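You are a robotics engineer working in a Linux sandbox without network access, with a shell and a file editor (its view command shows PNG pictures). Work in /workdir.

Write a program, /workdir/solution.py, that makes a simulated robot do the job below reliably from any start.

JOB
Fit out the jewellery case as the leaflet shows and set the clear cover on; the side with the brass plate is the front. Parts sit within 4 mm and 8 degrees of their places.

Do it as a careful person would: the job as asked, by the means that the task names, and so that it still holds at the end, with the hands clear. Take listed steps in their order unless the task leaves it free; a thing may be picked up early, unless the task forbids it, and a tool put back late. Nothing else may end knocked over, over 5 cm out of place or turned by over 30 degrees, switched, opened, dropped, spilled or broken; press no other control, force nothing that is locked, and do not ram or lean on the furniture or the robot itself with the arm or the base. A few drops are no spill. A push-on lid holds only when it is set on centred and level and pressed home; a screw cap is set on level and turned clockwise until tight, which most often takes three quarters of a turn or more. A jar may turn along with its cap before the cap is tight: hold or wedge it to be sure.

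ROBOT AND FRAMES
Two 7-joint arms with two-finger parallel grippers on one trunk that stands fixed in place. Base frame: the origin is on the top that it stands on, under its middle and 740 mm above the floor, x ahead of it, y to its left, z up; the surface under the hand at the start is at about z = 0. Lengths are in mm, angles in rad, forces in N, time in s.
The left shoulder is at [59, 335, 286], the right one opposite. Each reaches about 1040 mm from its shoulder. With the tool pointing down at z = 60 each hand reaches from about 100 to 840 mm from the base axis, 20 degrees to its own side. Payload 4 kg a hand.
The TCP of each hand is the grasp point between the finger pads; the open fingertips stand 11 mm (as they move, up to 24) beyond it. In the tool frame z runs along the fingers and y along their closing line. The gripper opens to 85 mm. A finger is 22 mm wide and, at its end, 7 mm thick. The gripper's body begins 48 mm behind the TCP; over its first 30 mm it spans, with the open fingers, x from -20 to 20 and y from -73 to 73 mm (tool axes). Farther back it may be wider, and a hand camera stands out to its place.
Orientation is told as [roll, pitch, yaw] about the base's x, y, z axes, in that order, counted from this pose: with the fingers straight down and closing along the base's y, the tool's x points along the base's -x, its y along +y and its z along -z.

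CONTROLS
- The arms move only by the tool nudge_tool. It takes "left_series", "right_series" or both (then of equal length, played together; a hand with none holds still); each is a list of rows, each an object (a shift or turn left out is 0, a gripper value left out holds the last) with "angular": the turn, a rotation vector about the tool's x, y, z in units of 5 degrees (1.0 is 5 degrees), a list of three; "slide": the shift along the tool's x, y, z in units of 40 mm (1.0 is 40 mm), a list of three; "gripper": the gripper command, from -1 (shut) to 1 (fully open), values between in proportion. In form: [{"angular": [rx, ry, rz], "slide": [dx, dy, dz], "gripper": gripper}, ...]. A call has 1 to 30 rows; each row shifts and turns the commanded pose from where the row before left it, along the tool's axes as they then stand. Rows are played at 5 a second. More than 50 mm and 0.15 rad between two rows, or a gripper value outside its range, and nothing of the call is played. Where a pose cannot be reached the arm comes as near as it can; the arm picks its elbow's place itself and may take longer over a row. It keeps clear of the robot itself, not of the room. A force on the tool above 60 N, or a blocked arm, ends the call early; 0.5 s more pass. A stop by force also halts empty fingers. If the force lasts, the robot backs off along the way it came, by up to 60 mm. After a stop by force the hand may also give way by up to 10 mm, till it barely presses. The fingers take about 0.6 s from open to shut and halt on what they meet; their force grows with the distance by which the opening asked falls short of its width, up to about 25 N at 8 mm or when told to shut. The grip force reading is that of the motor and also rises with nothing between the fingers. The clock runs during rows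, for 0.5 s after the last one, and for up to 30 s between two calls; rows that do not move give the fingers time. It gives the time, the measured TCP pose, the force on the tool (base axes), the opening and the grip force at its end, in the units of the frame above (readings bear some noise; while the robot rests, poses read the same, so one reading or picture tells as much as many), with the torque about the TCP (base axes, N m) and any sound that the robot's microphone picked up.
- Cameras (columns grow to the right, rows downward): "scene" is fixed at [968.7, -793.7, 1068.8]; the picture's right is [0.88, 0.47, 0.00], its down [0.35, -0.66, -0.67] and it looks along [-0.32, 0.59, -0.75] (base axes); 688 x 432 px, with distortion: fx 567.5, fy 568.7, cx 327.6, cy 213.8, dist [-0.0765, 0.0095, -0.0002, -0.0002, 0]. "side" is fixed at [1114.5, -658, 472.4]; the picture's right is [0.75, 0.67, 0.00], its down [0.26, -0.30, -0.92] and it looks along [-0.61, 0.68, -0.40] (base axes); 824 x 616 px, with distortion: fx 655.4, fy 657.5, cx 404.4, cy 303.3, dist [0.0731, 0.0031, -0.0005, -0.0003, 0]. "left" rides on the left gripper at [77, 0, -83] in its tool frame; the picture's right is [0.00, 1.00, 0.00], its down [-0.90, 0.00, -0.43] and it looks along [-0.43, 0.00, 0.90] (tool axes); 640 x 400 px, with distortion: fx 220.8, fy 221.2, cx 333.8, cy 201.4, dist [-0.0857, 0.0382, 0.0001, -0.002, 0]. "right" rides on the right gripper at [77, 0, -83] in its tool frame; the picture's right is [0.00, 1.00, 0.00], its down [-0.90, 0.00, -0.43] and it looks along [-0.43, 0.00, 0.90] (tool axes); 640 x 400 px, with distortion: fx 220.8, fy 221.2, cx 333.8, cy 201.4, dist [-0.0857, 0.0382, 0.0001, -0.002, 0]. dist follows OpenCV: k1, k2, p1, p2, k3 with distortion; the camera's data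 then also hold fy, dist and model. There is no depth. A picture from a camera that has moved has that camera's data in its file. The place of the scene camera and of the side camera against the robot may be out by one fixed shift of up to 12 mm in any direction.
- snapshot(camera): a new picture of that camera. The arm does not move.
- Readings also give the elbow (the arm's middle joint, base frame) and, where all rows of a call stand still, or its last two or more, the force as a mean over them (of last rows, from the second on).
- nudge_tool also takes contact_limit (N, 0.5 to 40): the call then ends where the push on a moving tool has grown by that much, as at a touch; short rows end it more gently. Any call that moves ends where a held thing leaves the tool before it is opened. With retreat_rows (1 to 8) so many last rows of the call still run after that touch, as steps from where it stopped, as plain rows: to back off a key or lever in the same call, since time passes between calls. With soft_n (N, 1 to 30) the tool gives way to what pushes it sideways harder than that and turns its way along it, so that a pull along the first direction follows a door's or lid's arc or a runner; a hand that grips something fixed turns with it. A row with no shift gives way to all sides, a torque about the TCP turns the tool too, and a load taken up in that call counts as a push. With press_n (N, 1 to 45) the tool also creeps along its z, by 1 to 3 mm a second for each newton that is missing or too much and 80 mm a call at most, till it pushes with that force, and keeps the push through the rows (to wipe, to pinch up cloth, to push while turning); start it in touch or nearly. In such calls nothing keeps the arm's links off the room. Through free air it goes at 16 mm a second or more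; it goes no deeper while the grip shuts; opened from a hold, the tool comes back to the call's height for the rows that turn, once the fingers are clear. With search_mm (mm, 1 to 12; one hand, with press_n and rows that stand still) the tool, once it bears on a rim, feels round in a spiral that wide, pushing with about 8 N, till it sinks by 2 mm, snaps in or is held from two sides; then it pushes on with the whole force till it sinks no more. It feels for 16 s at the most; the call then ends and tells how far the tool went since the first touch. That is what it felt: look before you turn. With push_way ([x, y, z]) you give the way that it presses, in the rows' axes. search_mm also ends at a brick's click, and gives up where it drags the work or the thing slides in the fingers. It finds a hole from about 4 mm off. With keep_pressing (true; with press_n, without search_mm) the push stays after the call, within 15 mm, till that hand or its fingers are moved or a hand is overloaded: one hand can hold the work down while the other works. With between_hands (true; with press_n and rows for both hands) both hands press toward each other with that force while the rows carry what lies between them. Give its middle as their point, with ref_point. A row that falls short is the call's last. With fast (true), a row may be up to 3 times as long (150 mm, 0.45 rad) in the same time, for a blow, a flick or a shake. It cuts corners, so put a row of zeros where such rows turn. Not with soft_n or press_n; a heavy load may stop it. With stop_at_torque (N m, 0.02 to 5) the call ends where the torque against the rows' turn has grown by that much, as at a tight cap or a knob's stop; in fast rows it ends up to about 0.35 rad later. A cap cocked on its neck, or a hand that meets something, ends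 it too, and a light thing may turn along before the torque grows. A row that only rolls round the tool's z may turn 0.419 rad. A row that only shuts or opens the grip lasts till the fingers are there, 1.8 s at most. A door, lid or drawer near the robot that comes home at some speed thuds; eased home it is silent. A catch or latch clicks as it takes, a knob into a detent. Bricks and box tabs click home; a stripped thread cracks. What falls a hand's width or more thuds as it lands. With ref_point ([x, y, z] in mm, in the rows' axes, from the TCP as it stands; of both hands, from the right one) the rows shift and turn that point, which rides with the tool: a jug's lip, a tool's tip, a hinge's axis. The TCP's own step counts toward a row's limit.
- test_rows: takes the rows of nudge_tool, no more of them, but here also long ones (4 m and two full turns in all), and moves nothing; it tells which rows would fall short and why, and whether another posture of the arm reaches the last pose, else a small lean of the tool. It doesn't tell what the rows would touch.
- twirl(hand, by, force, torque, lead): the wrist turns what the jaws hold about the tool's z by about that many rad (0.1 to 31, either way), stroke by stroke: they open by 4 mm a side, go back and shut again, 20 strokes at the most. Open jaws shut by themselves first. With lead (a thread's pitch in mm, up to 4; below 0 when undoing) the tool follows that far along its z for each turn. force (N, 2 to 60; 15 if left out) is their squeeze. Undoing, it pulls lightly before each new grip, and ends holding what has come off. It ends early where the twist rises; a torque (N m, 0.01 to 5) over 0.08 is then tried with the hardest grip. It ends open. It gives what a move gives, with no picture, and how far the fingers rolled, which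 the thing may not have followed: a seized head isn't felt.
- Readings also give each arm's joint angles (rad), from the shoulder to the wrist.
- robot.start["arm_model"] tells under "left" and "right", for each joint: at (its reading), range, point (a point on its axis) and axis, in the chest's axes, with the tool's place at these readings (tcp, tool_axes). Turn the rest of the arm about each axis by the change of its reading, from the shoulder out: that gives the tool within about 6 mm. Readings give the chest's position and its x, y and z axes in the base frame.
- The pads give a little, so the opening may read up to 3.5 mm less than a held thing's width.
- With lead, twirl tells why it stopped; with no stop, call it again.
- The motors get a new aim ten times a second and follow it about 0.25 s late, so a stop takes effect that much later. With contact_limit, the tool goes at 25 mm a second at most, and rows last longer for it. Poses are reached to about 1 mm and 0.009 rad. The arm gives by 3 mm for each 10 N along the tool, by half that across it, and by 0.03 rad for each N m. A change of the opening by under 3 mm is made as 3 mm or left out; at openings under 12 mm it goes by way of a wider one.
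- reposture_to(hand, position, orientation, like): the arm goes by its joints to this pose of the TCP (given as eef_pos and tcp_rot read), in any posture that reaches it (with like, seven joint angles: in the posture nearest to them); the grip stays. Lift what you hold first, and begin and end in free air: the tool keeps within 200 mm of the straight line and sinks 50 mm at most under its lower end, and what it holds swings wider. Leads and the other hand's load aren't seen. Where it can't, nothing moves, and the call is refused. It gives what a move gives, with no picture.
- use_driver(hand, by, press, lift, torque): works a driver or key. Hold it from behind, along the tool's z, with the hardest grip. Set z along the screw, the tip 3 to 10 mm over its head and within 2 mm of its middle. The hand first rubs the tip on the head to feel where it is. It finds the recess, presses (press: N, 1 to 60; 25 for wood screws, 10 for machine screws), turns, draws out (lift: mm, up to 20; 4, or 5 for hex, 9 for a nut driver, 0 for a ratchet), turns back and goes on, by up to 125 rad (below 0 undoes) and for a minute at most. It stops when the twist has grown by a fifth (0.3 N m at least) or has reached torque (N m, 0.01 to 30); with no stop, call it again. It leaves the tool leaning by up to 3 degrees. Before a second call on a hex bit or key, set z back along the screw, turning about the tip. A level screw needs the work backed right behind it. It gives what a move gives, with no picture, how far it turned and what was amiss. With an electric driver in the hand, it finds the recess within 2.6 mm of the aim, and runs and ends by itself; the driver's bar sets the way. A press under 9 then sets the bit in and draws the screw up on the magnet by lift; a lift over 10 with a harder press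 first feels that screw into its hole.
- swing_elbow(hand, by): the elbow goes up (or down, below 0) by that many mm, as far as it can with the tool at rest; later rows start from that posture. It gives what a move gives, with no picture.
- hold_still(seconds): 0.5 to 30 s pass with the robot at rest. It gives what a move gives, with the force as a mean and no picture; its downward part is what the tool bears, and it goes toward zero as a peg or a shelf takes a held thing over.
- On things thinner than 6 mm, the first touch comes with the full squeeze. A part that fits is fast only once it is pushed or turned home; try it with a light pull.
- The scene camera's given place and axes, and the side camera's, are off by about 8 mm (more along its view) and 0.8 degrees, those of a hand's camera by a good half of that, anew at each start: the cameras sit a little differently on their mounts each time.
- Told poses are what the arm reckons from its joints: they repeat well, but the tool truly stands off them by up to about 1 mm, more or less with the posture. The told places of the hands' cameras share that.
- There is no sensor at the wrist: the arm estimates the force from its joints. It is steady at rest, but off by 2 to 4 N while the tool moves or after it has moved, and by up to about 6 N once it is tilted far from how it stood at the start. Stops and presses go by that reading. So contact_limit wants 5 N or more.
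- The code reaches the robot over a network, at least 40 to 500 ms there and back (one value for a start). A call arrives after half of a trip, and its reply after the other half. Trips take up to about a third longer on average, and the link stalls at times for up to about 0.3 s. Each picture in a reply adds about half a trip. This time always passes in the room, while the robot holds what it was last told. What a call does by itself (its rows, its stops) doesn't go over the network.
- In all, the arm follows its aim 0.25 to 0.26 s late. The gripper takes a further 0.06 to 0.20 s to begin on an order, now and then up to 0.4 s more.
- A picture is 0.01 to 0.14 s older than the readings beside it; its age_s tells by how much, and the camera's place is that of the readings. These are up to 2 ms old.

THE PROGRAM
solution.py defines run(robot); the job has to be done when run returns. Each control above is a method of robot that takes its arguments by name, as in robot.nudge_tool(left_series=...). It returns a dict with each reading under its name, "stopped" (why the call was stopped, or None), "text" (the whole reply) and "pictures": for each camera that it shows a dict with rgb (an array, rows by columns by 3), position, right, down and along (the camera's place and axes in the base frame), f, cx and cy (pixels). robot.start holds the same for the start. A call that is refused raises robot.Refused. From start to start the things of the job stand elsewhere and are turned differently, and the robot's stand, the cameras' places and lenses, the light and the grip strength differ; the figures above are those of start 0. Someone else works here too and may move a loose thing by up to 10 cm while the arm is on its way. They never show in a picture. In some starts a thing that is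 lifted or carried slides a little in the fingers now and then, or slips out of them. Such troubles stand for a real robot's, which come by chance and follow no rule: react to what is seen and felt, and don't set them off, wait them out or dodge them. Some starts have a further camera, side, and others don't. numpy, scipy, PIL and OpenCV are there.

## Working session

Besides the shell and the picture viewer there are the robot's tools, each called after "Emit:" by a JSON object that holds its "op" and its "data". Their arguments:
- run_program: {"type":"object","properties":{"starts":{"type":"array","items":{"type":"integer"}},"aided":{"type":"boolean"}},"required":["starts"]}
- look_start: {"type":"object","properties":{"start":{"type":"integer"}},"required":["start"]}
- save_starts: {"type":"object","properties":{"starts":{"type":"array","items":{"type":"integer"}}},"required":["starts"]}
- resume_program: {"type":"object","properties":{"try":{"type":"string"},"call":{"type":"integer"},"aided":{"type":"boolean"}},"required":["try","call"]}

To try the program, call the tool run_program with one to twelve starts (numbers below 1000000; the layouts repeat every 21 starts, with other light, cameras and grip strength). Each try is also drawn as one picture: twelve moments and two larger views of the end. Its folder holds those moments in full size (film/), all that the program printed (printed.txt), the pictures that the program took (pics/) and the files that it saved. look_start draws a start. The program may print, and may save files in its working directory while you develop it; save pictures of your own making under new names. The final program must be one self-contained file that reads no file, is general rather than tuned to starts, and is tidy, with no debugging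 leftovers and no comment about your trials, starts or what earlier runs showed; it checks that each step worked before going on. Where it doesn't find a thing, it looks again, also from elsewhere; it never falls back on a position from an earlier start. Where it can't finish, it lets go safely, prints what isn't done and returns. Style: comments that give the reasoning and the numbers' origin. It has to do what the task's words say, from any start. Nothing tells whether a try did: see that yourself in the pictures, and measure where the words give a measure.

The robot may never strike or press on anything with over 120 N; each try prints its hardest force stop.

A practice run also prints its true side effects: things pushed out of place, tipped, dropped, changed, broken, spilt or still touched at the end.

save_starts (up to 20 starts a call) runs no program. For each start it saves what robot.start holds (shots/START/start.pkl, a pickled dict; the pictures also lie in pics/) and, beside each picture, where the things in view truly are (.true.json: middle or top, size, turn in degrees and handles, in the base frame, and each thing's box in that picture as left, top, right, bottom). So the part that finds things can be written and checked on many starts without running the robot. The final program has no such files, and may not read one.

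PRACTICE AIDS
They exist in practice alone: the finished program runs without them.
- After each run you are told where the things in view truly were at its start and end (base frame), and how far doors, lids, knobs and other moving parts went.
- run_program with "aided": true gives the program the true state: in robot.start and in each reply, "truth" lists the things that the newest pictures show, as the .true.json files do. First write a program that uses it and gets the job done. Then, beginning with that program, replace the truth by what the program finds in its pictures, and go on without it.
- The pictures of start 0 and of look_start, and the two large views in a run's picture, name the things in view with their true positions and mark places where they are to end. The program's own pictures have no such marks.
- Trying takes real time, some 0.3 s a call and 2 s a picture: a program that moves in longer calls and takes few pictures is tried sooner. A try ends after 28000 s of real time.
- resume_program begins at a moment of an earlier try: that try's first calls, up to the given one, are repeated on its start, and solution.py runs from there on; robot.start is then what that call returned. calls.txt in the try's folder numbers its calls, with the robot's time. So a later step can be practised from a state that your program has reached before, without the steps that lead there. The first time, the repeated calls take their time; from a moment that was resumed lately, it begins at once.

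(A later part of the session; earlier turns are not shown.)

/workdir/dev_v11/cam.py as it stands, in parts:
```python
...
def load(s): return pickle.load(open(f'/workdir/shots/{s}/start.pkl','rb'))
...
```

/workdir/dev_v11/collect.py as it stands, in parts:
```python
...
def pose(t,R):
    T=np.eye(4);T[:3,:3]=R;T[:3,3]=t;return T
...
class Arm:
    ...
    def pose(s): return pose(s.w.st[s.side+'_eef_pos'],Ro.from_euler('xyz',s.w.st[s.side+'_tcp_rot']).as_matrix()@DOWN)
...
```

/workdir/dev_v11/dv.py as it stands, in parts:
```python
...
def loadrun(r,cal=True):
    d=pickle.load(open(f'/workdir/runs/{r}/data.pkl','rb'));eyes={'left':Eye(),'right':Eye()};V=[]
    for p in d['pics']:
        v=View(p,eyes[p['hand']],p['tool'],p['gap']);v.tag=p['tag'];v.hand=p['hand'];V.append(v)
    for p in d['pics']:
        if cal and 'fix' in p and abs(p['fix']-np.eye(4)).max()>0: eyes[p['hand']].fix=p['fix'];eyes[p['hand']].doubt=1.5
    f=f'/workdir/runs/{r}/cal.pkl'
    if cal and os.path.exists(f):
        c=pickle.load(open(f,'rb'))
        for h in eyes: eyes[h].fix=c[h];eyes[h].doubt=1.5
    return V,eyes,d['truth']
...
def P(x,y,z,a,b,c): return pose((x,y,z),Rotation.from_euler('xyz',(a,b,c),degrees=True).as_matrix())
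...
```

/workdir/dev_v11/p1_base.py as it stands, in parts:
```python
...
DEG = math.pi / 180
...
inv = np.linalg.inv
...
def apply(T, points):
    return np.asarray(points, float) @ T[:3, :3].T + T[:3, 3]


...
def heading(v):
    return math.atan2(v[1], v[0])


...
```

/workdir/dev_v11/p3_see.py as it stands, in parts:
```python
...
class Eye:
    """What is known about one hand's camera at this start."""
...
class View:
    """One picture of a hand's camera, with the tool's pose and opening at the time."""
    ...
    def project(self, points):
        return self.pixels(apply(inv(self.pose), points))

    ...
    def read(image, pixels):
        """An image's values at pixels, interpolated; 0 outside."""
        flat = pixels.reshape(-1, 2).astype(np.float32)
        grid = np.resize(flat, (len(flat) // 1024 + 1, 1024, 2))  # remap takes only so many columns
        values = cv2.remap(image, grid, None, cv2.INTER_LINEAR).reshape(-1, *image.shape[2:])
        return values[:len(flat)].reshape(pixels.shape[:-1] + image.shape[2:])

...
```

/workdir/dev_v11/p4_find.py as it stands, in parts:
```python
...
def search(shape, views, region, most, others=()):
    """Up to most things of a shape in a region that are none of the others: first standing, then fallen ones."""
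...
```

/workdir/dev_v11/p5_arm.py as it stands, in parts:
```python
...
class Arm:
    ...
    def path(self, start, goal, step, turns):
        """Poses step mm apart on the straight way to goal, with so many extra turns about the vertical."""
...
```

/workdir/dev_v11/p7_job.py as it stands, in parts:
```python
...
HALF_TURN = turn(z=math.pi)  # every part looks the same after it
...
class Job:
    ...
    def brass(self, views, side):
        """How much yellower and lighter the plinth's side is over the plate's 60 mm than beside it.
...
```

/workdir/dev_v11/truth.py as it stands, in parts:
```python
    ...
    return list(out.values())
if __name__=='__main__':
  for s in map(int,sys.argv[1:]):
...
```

Emit:
{"op": "run_program", "data": {"starts": [221], "aided": true}}

```text
start 221: the program ran to its end; ended at 1494 s after 1003 calls; force stops 0; side effects: none; picture: runs/035_start221/film.png
truly, at the start (base frame, mm): jewellery case middle [525.0, -9.0, 19.0], turned 90.0 degrees; long divider middle [345.0, 265.0, 18.0], turned 90.0 degrees; short divider middle [495.0, 180.0, 18.0], turned 180.0 degrees; short divider middle [495.0, 230.0, 18.0], turned 180.0 degrees; short divider middle [495.0, 280.0, 18.0], turned 180.0 degrees; ring roll middle [603.0, -420.0, 21.0], turned 93.0 degrees; ring roll middle [533.0, -367.0, 25.0], turned 44.0 degrees; ring roll middle [568.0, -243.0, 25.0], turned 91.0 degrees; ring roll middle [511.0, -182.0, 25.0], turned -30.0 degrees; watch pillow middle [510.0, 356.0, 25.0], turned -24.0 degrees; watch pillow middle [404.0, 341.0, 25.0], turned -76.0 degrees; ring cone middle [503.0, -274.0, 30.0], turned -179.0 degrees; case cover middle [390.0, -276.0, 47.0], turned 91.0 degrees;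 divider rack middle [450.0, 265.0, 8.0], turned 90.0 degrees; cover board middle [458.0, -275.0, 3.0], turned 91.0 degrees; case leaflet middle [168.0, -12.0, 133.0], turned 93.0 degrees
truly, at the end (base frame, mm): jewellery case middle [526.0, 2.0, 19.0], turned 91.0 degrees; long divider middle [526.0, 2.0, 24.0], turned 91.0 degrees; short divider middle [527.0, -49.0, 24.0], turned -179.0 degrees; short divider middle [525.0, 53.0, 24.0], turned -179.0 degrees; short divider middle [526.0, 2.0, 24.0], turned -179.0 degrees; ring roll middle [508.0, -75.0, 31.0], turned 91.0 degrees; ring roll middle [478.0, -76.0, 31.0], turned 91.0 degrees; ring roll middle [475.0, 27.0, 31.0], turned 91.0 degrees; ring roll middle [508.0, 27.0, 31.0], turned -89.0 degrees; watch pillow middle [560.0, -24.0, 31.0], turned 91.0 degrees; watch pillow middle [556.0, 78.0, 31.0], turned -89.0 degrees; ring cone middle [491.0, 77.0, 36.0], turned -88.0 degrees; case cover middle [526.0, 1.0, 53.0], turned 91.0 degrees; purple t-shirt middle [275.0, -544.0, 40.0], its own corners (two of the hem, then the upper outer ends) [[279.0, -464.0, 6.0], [298.0, -539.0, 5.0], [177.0, -560.0, 5.0], [348.0, -484.0, 7.0]], the middle of its top edge [223.0, -634.0, 5.0], 17% lying open; blue jeans middle [269.0, 514.0, 40.0], its own corners (two of the hem, then the upper outer ends) [[400.0, 538.0, 45.0], [294.0, 614.0, 29.0], [190.0, 614.0, 6.0], [243.0, 516.0, 10.0]], the middle of its top edge [185.0, 529.0, 5.0], 22% lying open; orders basket middle [265.0, 515.0, 43.0], turned 180.0 degrees
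the brass plate is not to be seen
the brass plate is not to be seen
the brass plate is not to be seen
the long divider did not go in
the left arm was stopped in row 2 (left hand): the held thing left the tool
the left arm was stopped in row 2 (left hand): the held thing left the tool
the left arm was stopped in row 4 (left hand): the held thing left the tool
solution.py:1829: UserWarning: Gimbal lock detected. Setting third angle to zero since it is not possible to uniquely determine all angles.
  if isinstance(a,(list,tuple)): return '['+' '.join(map(_fmt,a))+']'
The case is fitted out and covered.
```

```bash
cd /workdir; grep -n "gold\|calibrated" runs/035_start221/log.txt | cut -c1-200; grep -h "gold" runs/02[6-9]*/log.txt runs/030*/log.txt | awk '{printf "%s %s; ",$4,$5}'; cd dev; cat > t96.py <<'P'
from dv import *
d=pickle.load(open('/workdir/runs/035_start221/data.pkl','rb'))
T=[]
for k in range(8,17):
    p=d['pics'][k];im=p['rgb'][:,:,::-1].copy();cv2.putText(im,f"{k} {p['hand']} {np.round(p['position']).astype(int)}",(5,20),0,0.6,(0,255,255),2);T.append(im)
cv2.imwrite('/workdir/v/brass221.jpg',np.vstack([np.hstack(T[i:i+3]) for i in range(0,9,3)]))
P
python3 t96.py
```

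```text
2:53 88s calibrated right 0.86 <2.0 0.1 7.5|-0.2 0.2 0.1> <524.1 -8.9 0.0|-0.1 -0.1 90.0> ERR(-1 0 0|0 tilt 0/0)
3:71 124s calibrated left 0.84 <-6.3 1.6 9.0|-0.2 -0.1 0.1> <526.1 -9.1 0.1|-0.1 -0.0 90.0> ERR(1 -0 0|-0 tilt 0/0)
4:71 124s gold [0.29 0.30] back 266.00
7:120 214s calibrated right 0.87 <2.5 -0.3 7.4|-0.3 0.1 0.1> <524.1 -8.8 0.0|0.1 -0.1 90.0> ERR(-1 0 0|-0 tilt 0/0)
8:138 260s calibrated left 0.85 <-6.2 1.5 8.5|-0.3 -0.1 0.1> <526.1 -8.9 0.1|0.0 -0.1 90.0> ERR(1 0 0|-0 tilt 0/0)
9:138 260s gold [0.38 0.30] back 266.00
13:189 358s calibrated right 0.86 <1.9 0.0 7.3|-0.2 0.2 0.1> <524.2 -9.0 0.1|-0.0 -0.0 90.0> ERR(-1 -0 0|-0 tilt 0/0)
15:208 392s calibrated left 0.82 <-6.6 2.3 9.1|-0.1 -0.1 0.2> <526.0 -8.8 0.1|-0.2 0.0 90.0> ERR(1 0 0|-0 tilt 0/0)
16:208 392s gold [0.23 0.30] back 266.00
18:256 474s calibrated right 0.87 <2.3 0.3 7.4|-0.2 0.1 0.0> <524.1 -8.7 0.1|-0.0 -0.1 90.0> ERR(-1 0 0|0 tilt 0/0)
19:274 511s calibrated left 0.85 <-6.4 1.7 8.8|-0.2 -0.1 0.2> <525.9 -9.1 0.1|-0.0 -0.0 89.9> ERR(1 -0 0|-0 tilt 0/0)
20:274 511s gold [0.17 0.30] back 266.00
[0.96 0.30]; [1.09 0.30]; [-0.01 0.46]; [0.89 0.30]; [0.65 0.30]; [-0.03 0.48]; [0.00 0.30]; [0.69 0.30]; [0.88 0.30]; [0.04 0.77]; [-0.06 0.30]; [0.96 0.30]; [0.64 0.00]; [0.97 0.30]; [0.89 0.30]; [0.65 0.30]; [0.86 -0.01]; [0.05 0.39]; [0.90 0.30]; [0.88 0.30]; [0.89 0.30]; [0.00 0.36]; [0.92 0.30]; [0.94 0.30]; [-0.08 0.90]; [-0.15 0.50]; [-0.13 0.81]; [-0.12 1.33]; [-0.06 0.95]; [-0.18 0.30]; [-0.06 0.30]; [0.79 0.30]; [0.96 0.30]; [-0.15 0.30]; [1.01 0.30]; [0.76 -0.04]; [0.86 -0.08]; [0.65 0.02]; [0.66 0.30]; [1.21 -0.01]; [0.70 0.30]; [0.57 0.30]; [0.74 -0.04]; [-0.03 0.44]; [0.85 0.30]; [0.53 0.30]; [1.02 0.30]; [0.77 0.30]; [1.10 0.30]; 
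```

View /workdir/v/brass221.jpg

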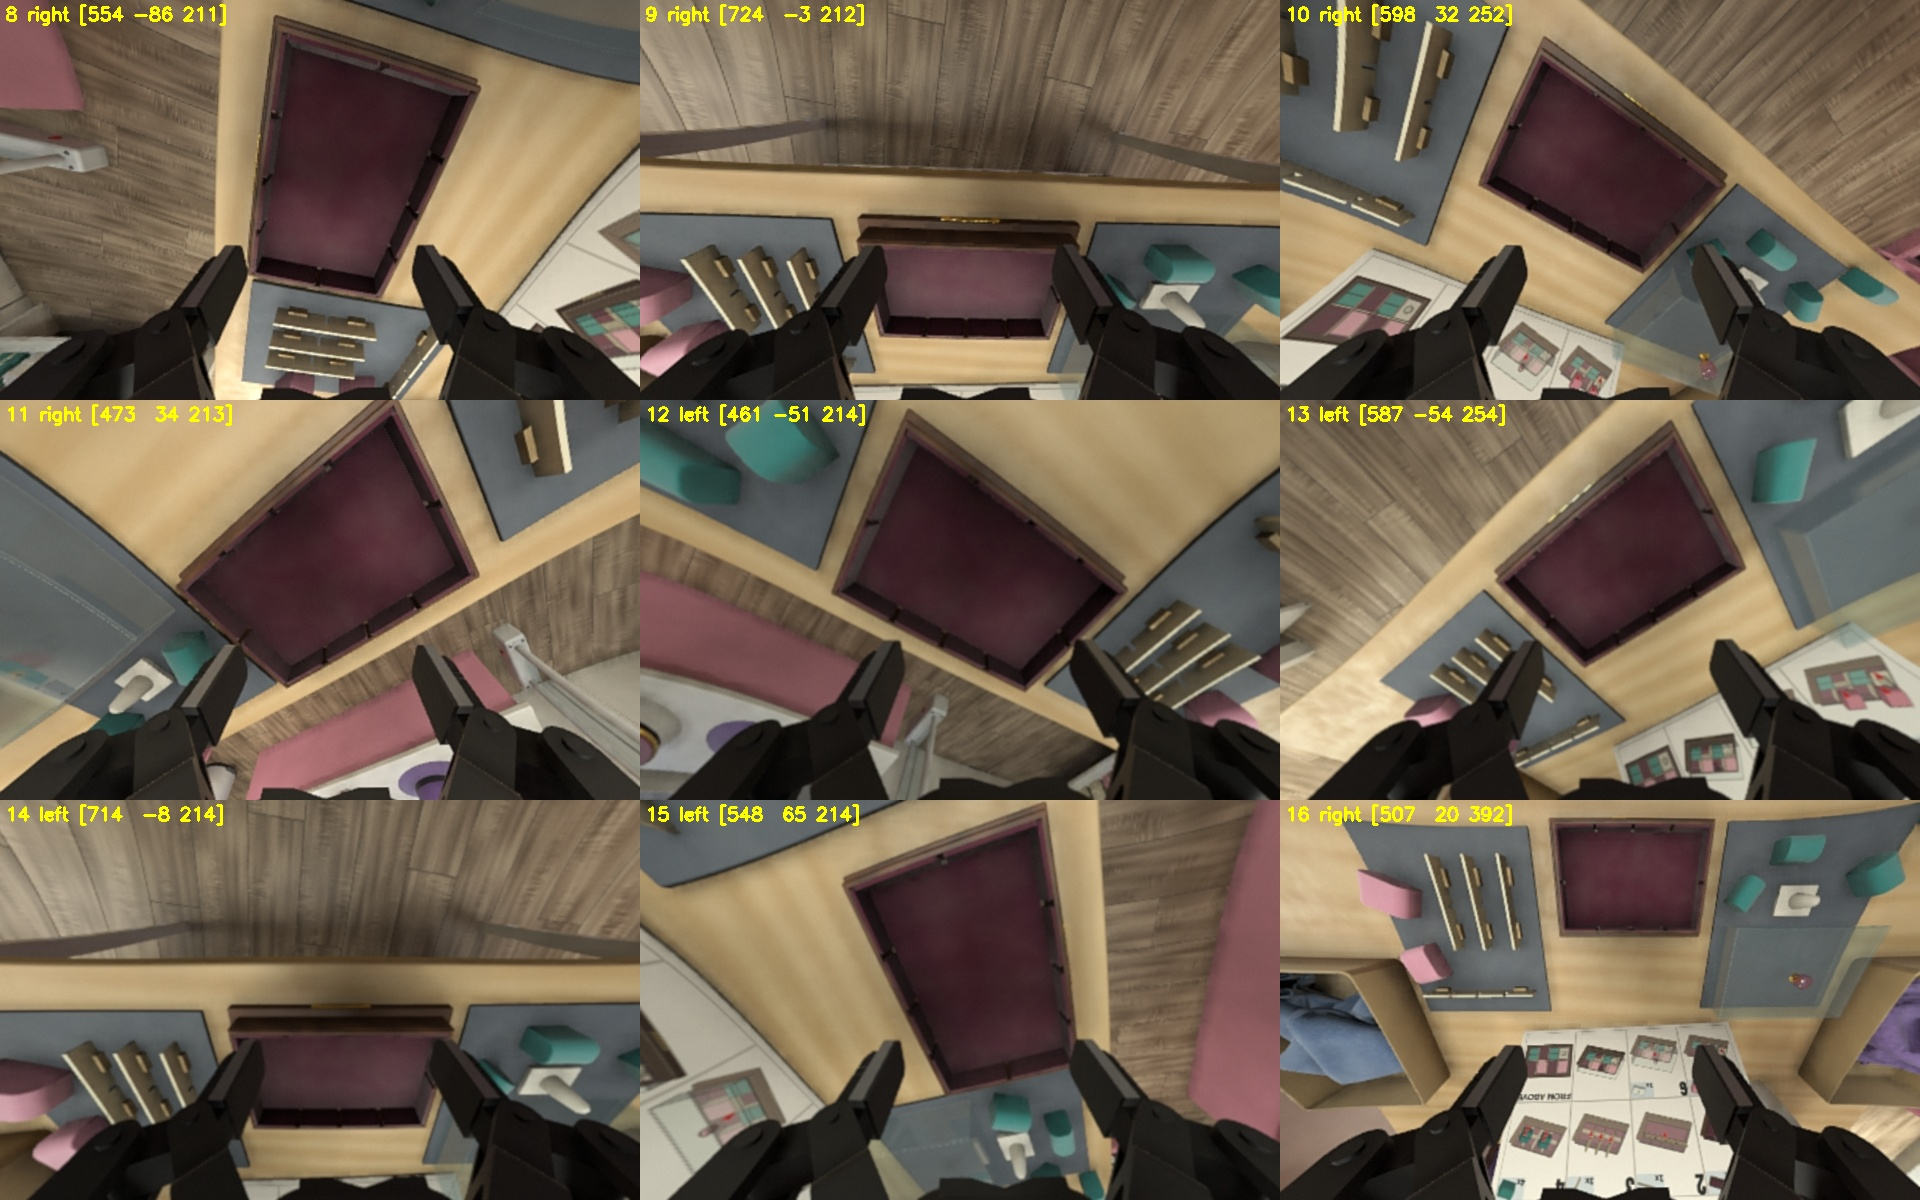

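```bash
cd /workdir/dev; cat > t97.py <<'P'
from dv import *
import re
D=[]
for f in sorted(glob.glob('/workdir/runs/0[23]*/log.txt')):
    r=f.split('/')[-2];L=open(f).read().splitlines()
    if not os.path.exists(f'/workdir/runs/{r}/data.pkl') or not any(' gold ' in l for l in L): continue
    d=pickle.load(open(f'/workdir/runs/{r}/data.pkl','rb'))
    t=[t for t in d['truth'] or [] if t['name']=='jewellery case']
    if not t: continue
    P_=d['pics'];k0=0;cal={}
    for l in L:
        m=re.search(r'calibrated (\w+) (\S+) <(.*?)> <(.*?)>',l)
        if m: cal[m[1]]=[P(*map(float,g.replace('|',' ').split())) for g in m.groups()[2:]]
        if ' gold ' in l:
            # close views of this round: low pictures up to the next survey or inspection
            while P_[k0]['position'][2]<330: k0+=1
            while P_[k0]['position'][2]>330: k0+=1
            k1=k0;seen=False
            while k1<len(P_) and 190<P_[k1]['position'][2]<270 and k1-k0<10 and not (seen and P_[k1]['hand']=='right'):
                seen|=P_[k1]['hand']=='left';k1+=1
            T=cal['left'][1];Tr=cal['right'][1];flip=math.cos(heading(T[:,0])-t[0]['yaw']*DEG)<0
            D.append(dict(run=r,pics=[{k:v for k,v in p.items() if k!='truth'} for p in P_[k0:k1]],fix={h:c[0] for h,c in cal.items()},T={h:c[1]@(HALF_TURN if flip else np.eye(4)) for h,c in cal.items()},gold=l.split('gold')[1][:14]));k0=k1
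pickle.dump(D,open('/tmp/brass.pkl','wb'));print(len(D),[len(d['pics']) for d in D])
P
python3 t97.py; cat > t98.py <<'P'
from dv import *
D=pickle.load(open('/tmp/brass.pkl','rb'))
def views(d):
    for p in d['pics']:
        e=Eye();e.table=np.zeros(3);e.fix=d['fix'][p['hand']];e.doubt=1.5;v=View(p,e,p['tool'],p['gap']);v.hand=p['hand'];yield v
def seen(v,T,side):
    way=apply(inv(T),v.pose[:3,3])-(0,82*side,5);return 8*v.focal[0]*side*way[1]/(way@way)
if __name__=='__main__':
  rows=[]
  for d in D[-4:]+D[-60:-4:3]:
    row=[]
    for side in(-1,1):
        c=[]
        for v in views(d):
            T=d['T']['left']
            if seen(v,T,side)>2:
                x,z=np.meshgrid(np.arange(-60,60,.5),np.arange(18,-8,-.5));px=v.project(apply(T,np.stack([x,0*x+82.5*side,z],-1)))
                im=(255*(v.read(v.rgb,px)/255)**.7)[:,:,::-1].astype(np.uint8).copy();im[[23,29],:8]=(0,0,255);cv2.putText(im,'%.1f'%seen(v,T,side),(190,10),0,.35,(255,0,0));c.append(im)
        c=(c+[np.zeros((52,240,3),np.uint8)]*3)[:3];row+=c
    r=np.hstack(row);cv2.putText(r,d['run']+d['gold'],(2,10),0,.35,(255,0,0));rows.append(r)
  cv2.imwrite('/workdir/v/strips.jpg',np.vstack(rows),[1,92])
P
python3 t98.py
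```

```text
76 [8, 8, 8, 10, 8, 8, 8, 8, 10, 8, 8, 8, 8, 8, 10, 8, 10, 10, 8, 8, 10, 8, 8, 8, 8, 10, 8, 8, 10, 8, 8, 8, 10, 8, 8, 10, 8, 8, 8, 10, 10, 8, 8, 8, 10, 8, 8, 10, 10, 10, 10, 10, 8, 8, 8, 8, 8, 8, 10, 10, 10, 8, 10, 8, 8, 10, 10, 8, 8, 8, 8, 8, 8, 8, 8, 8]
```

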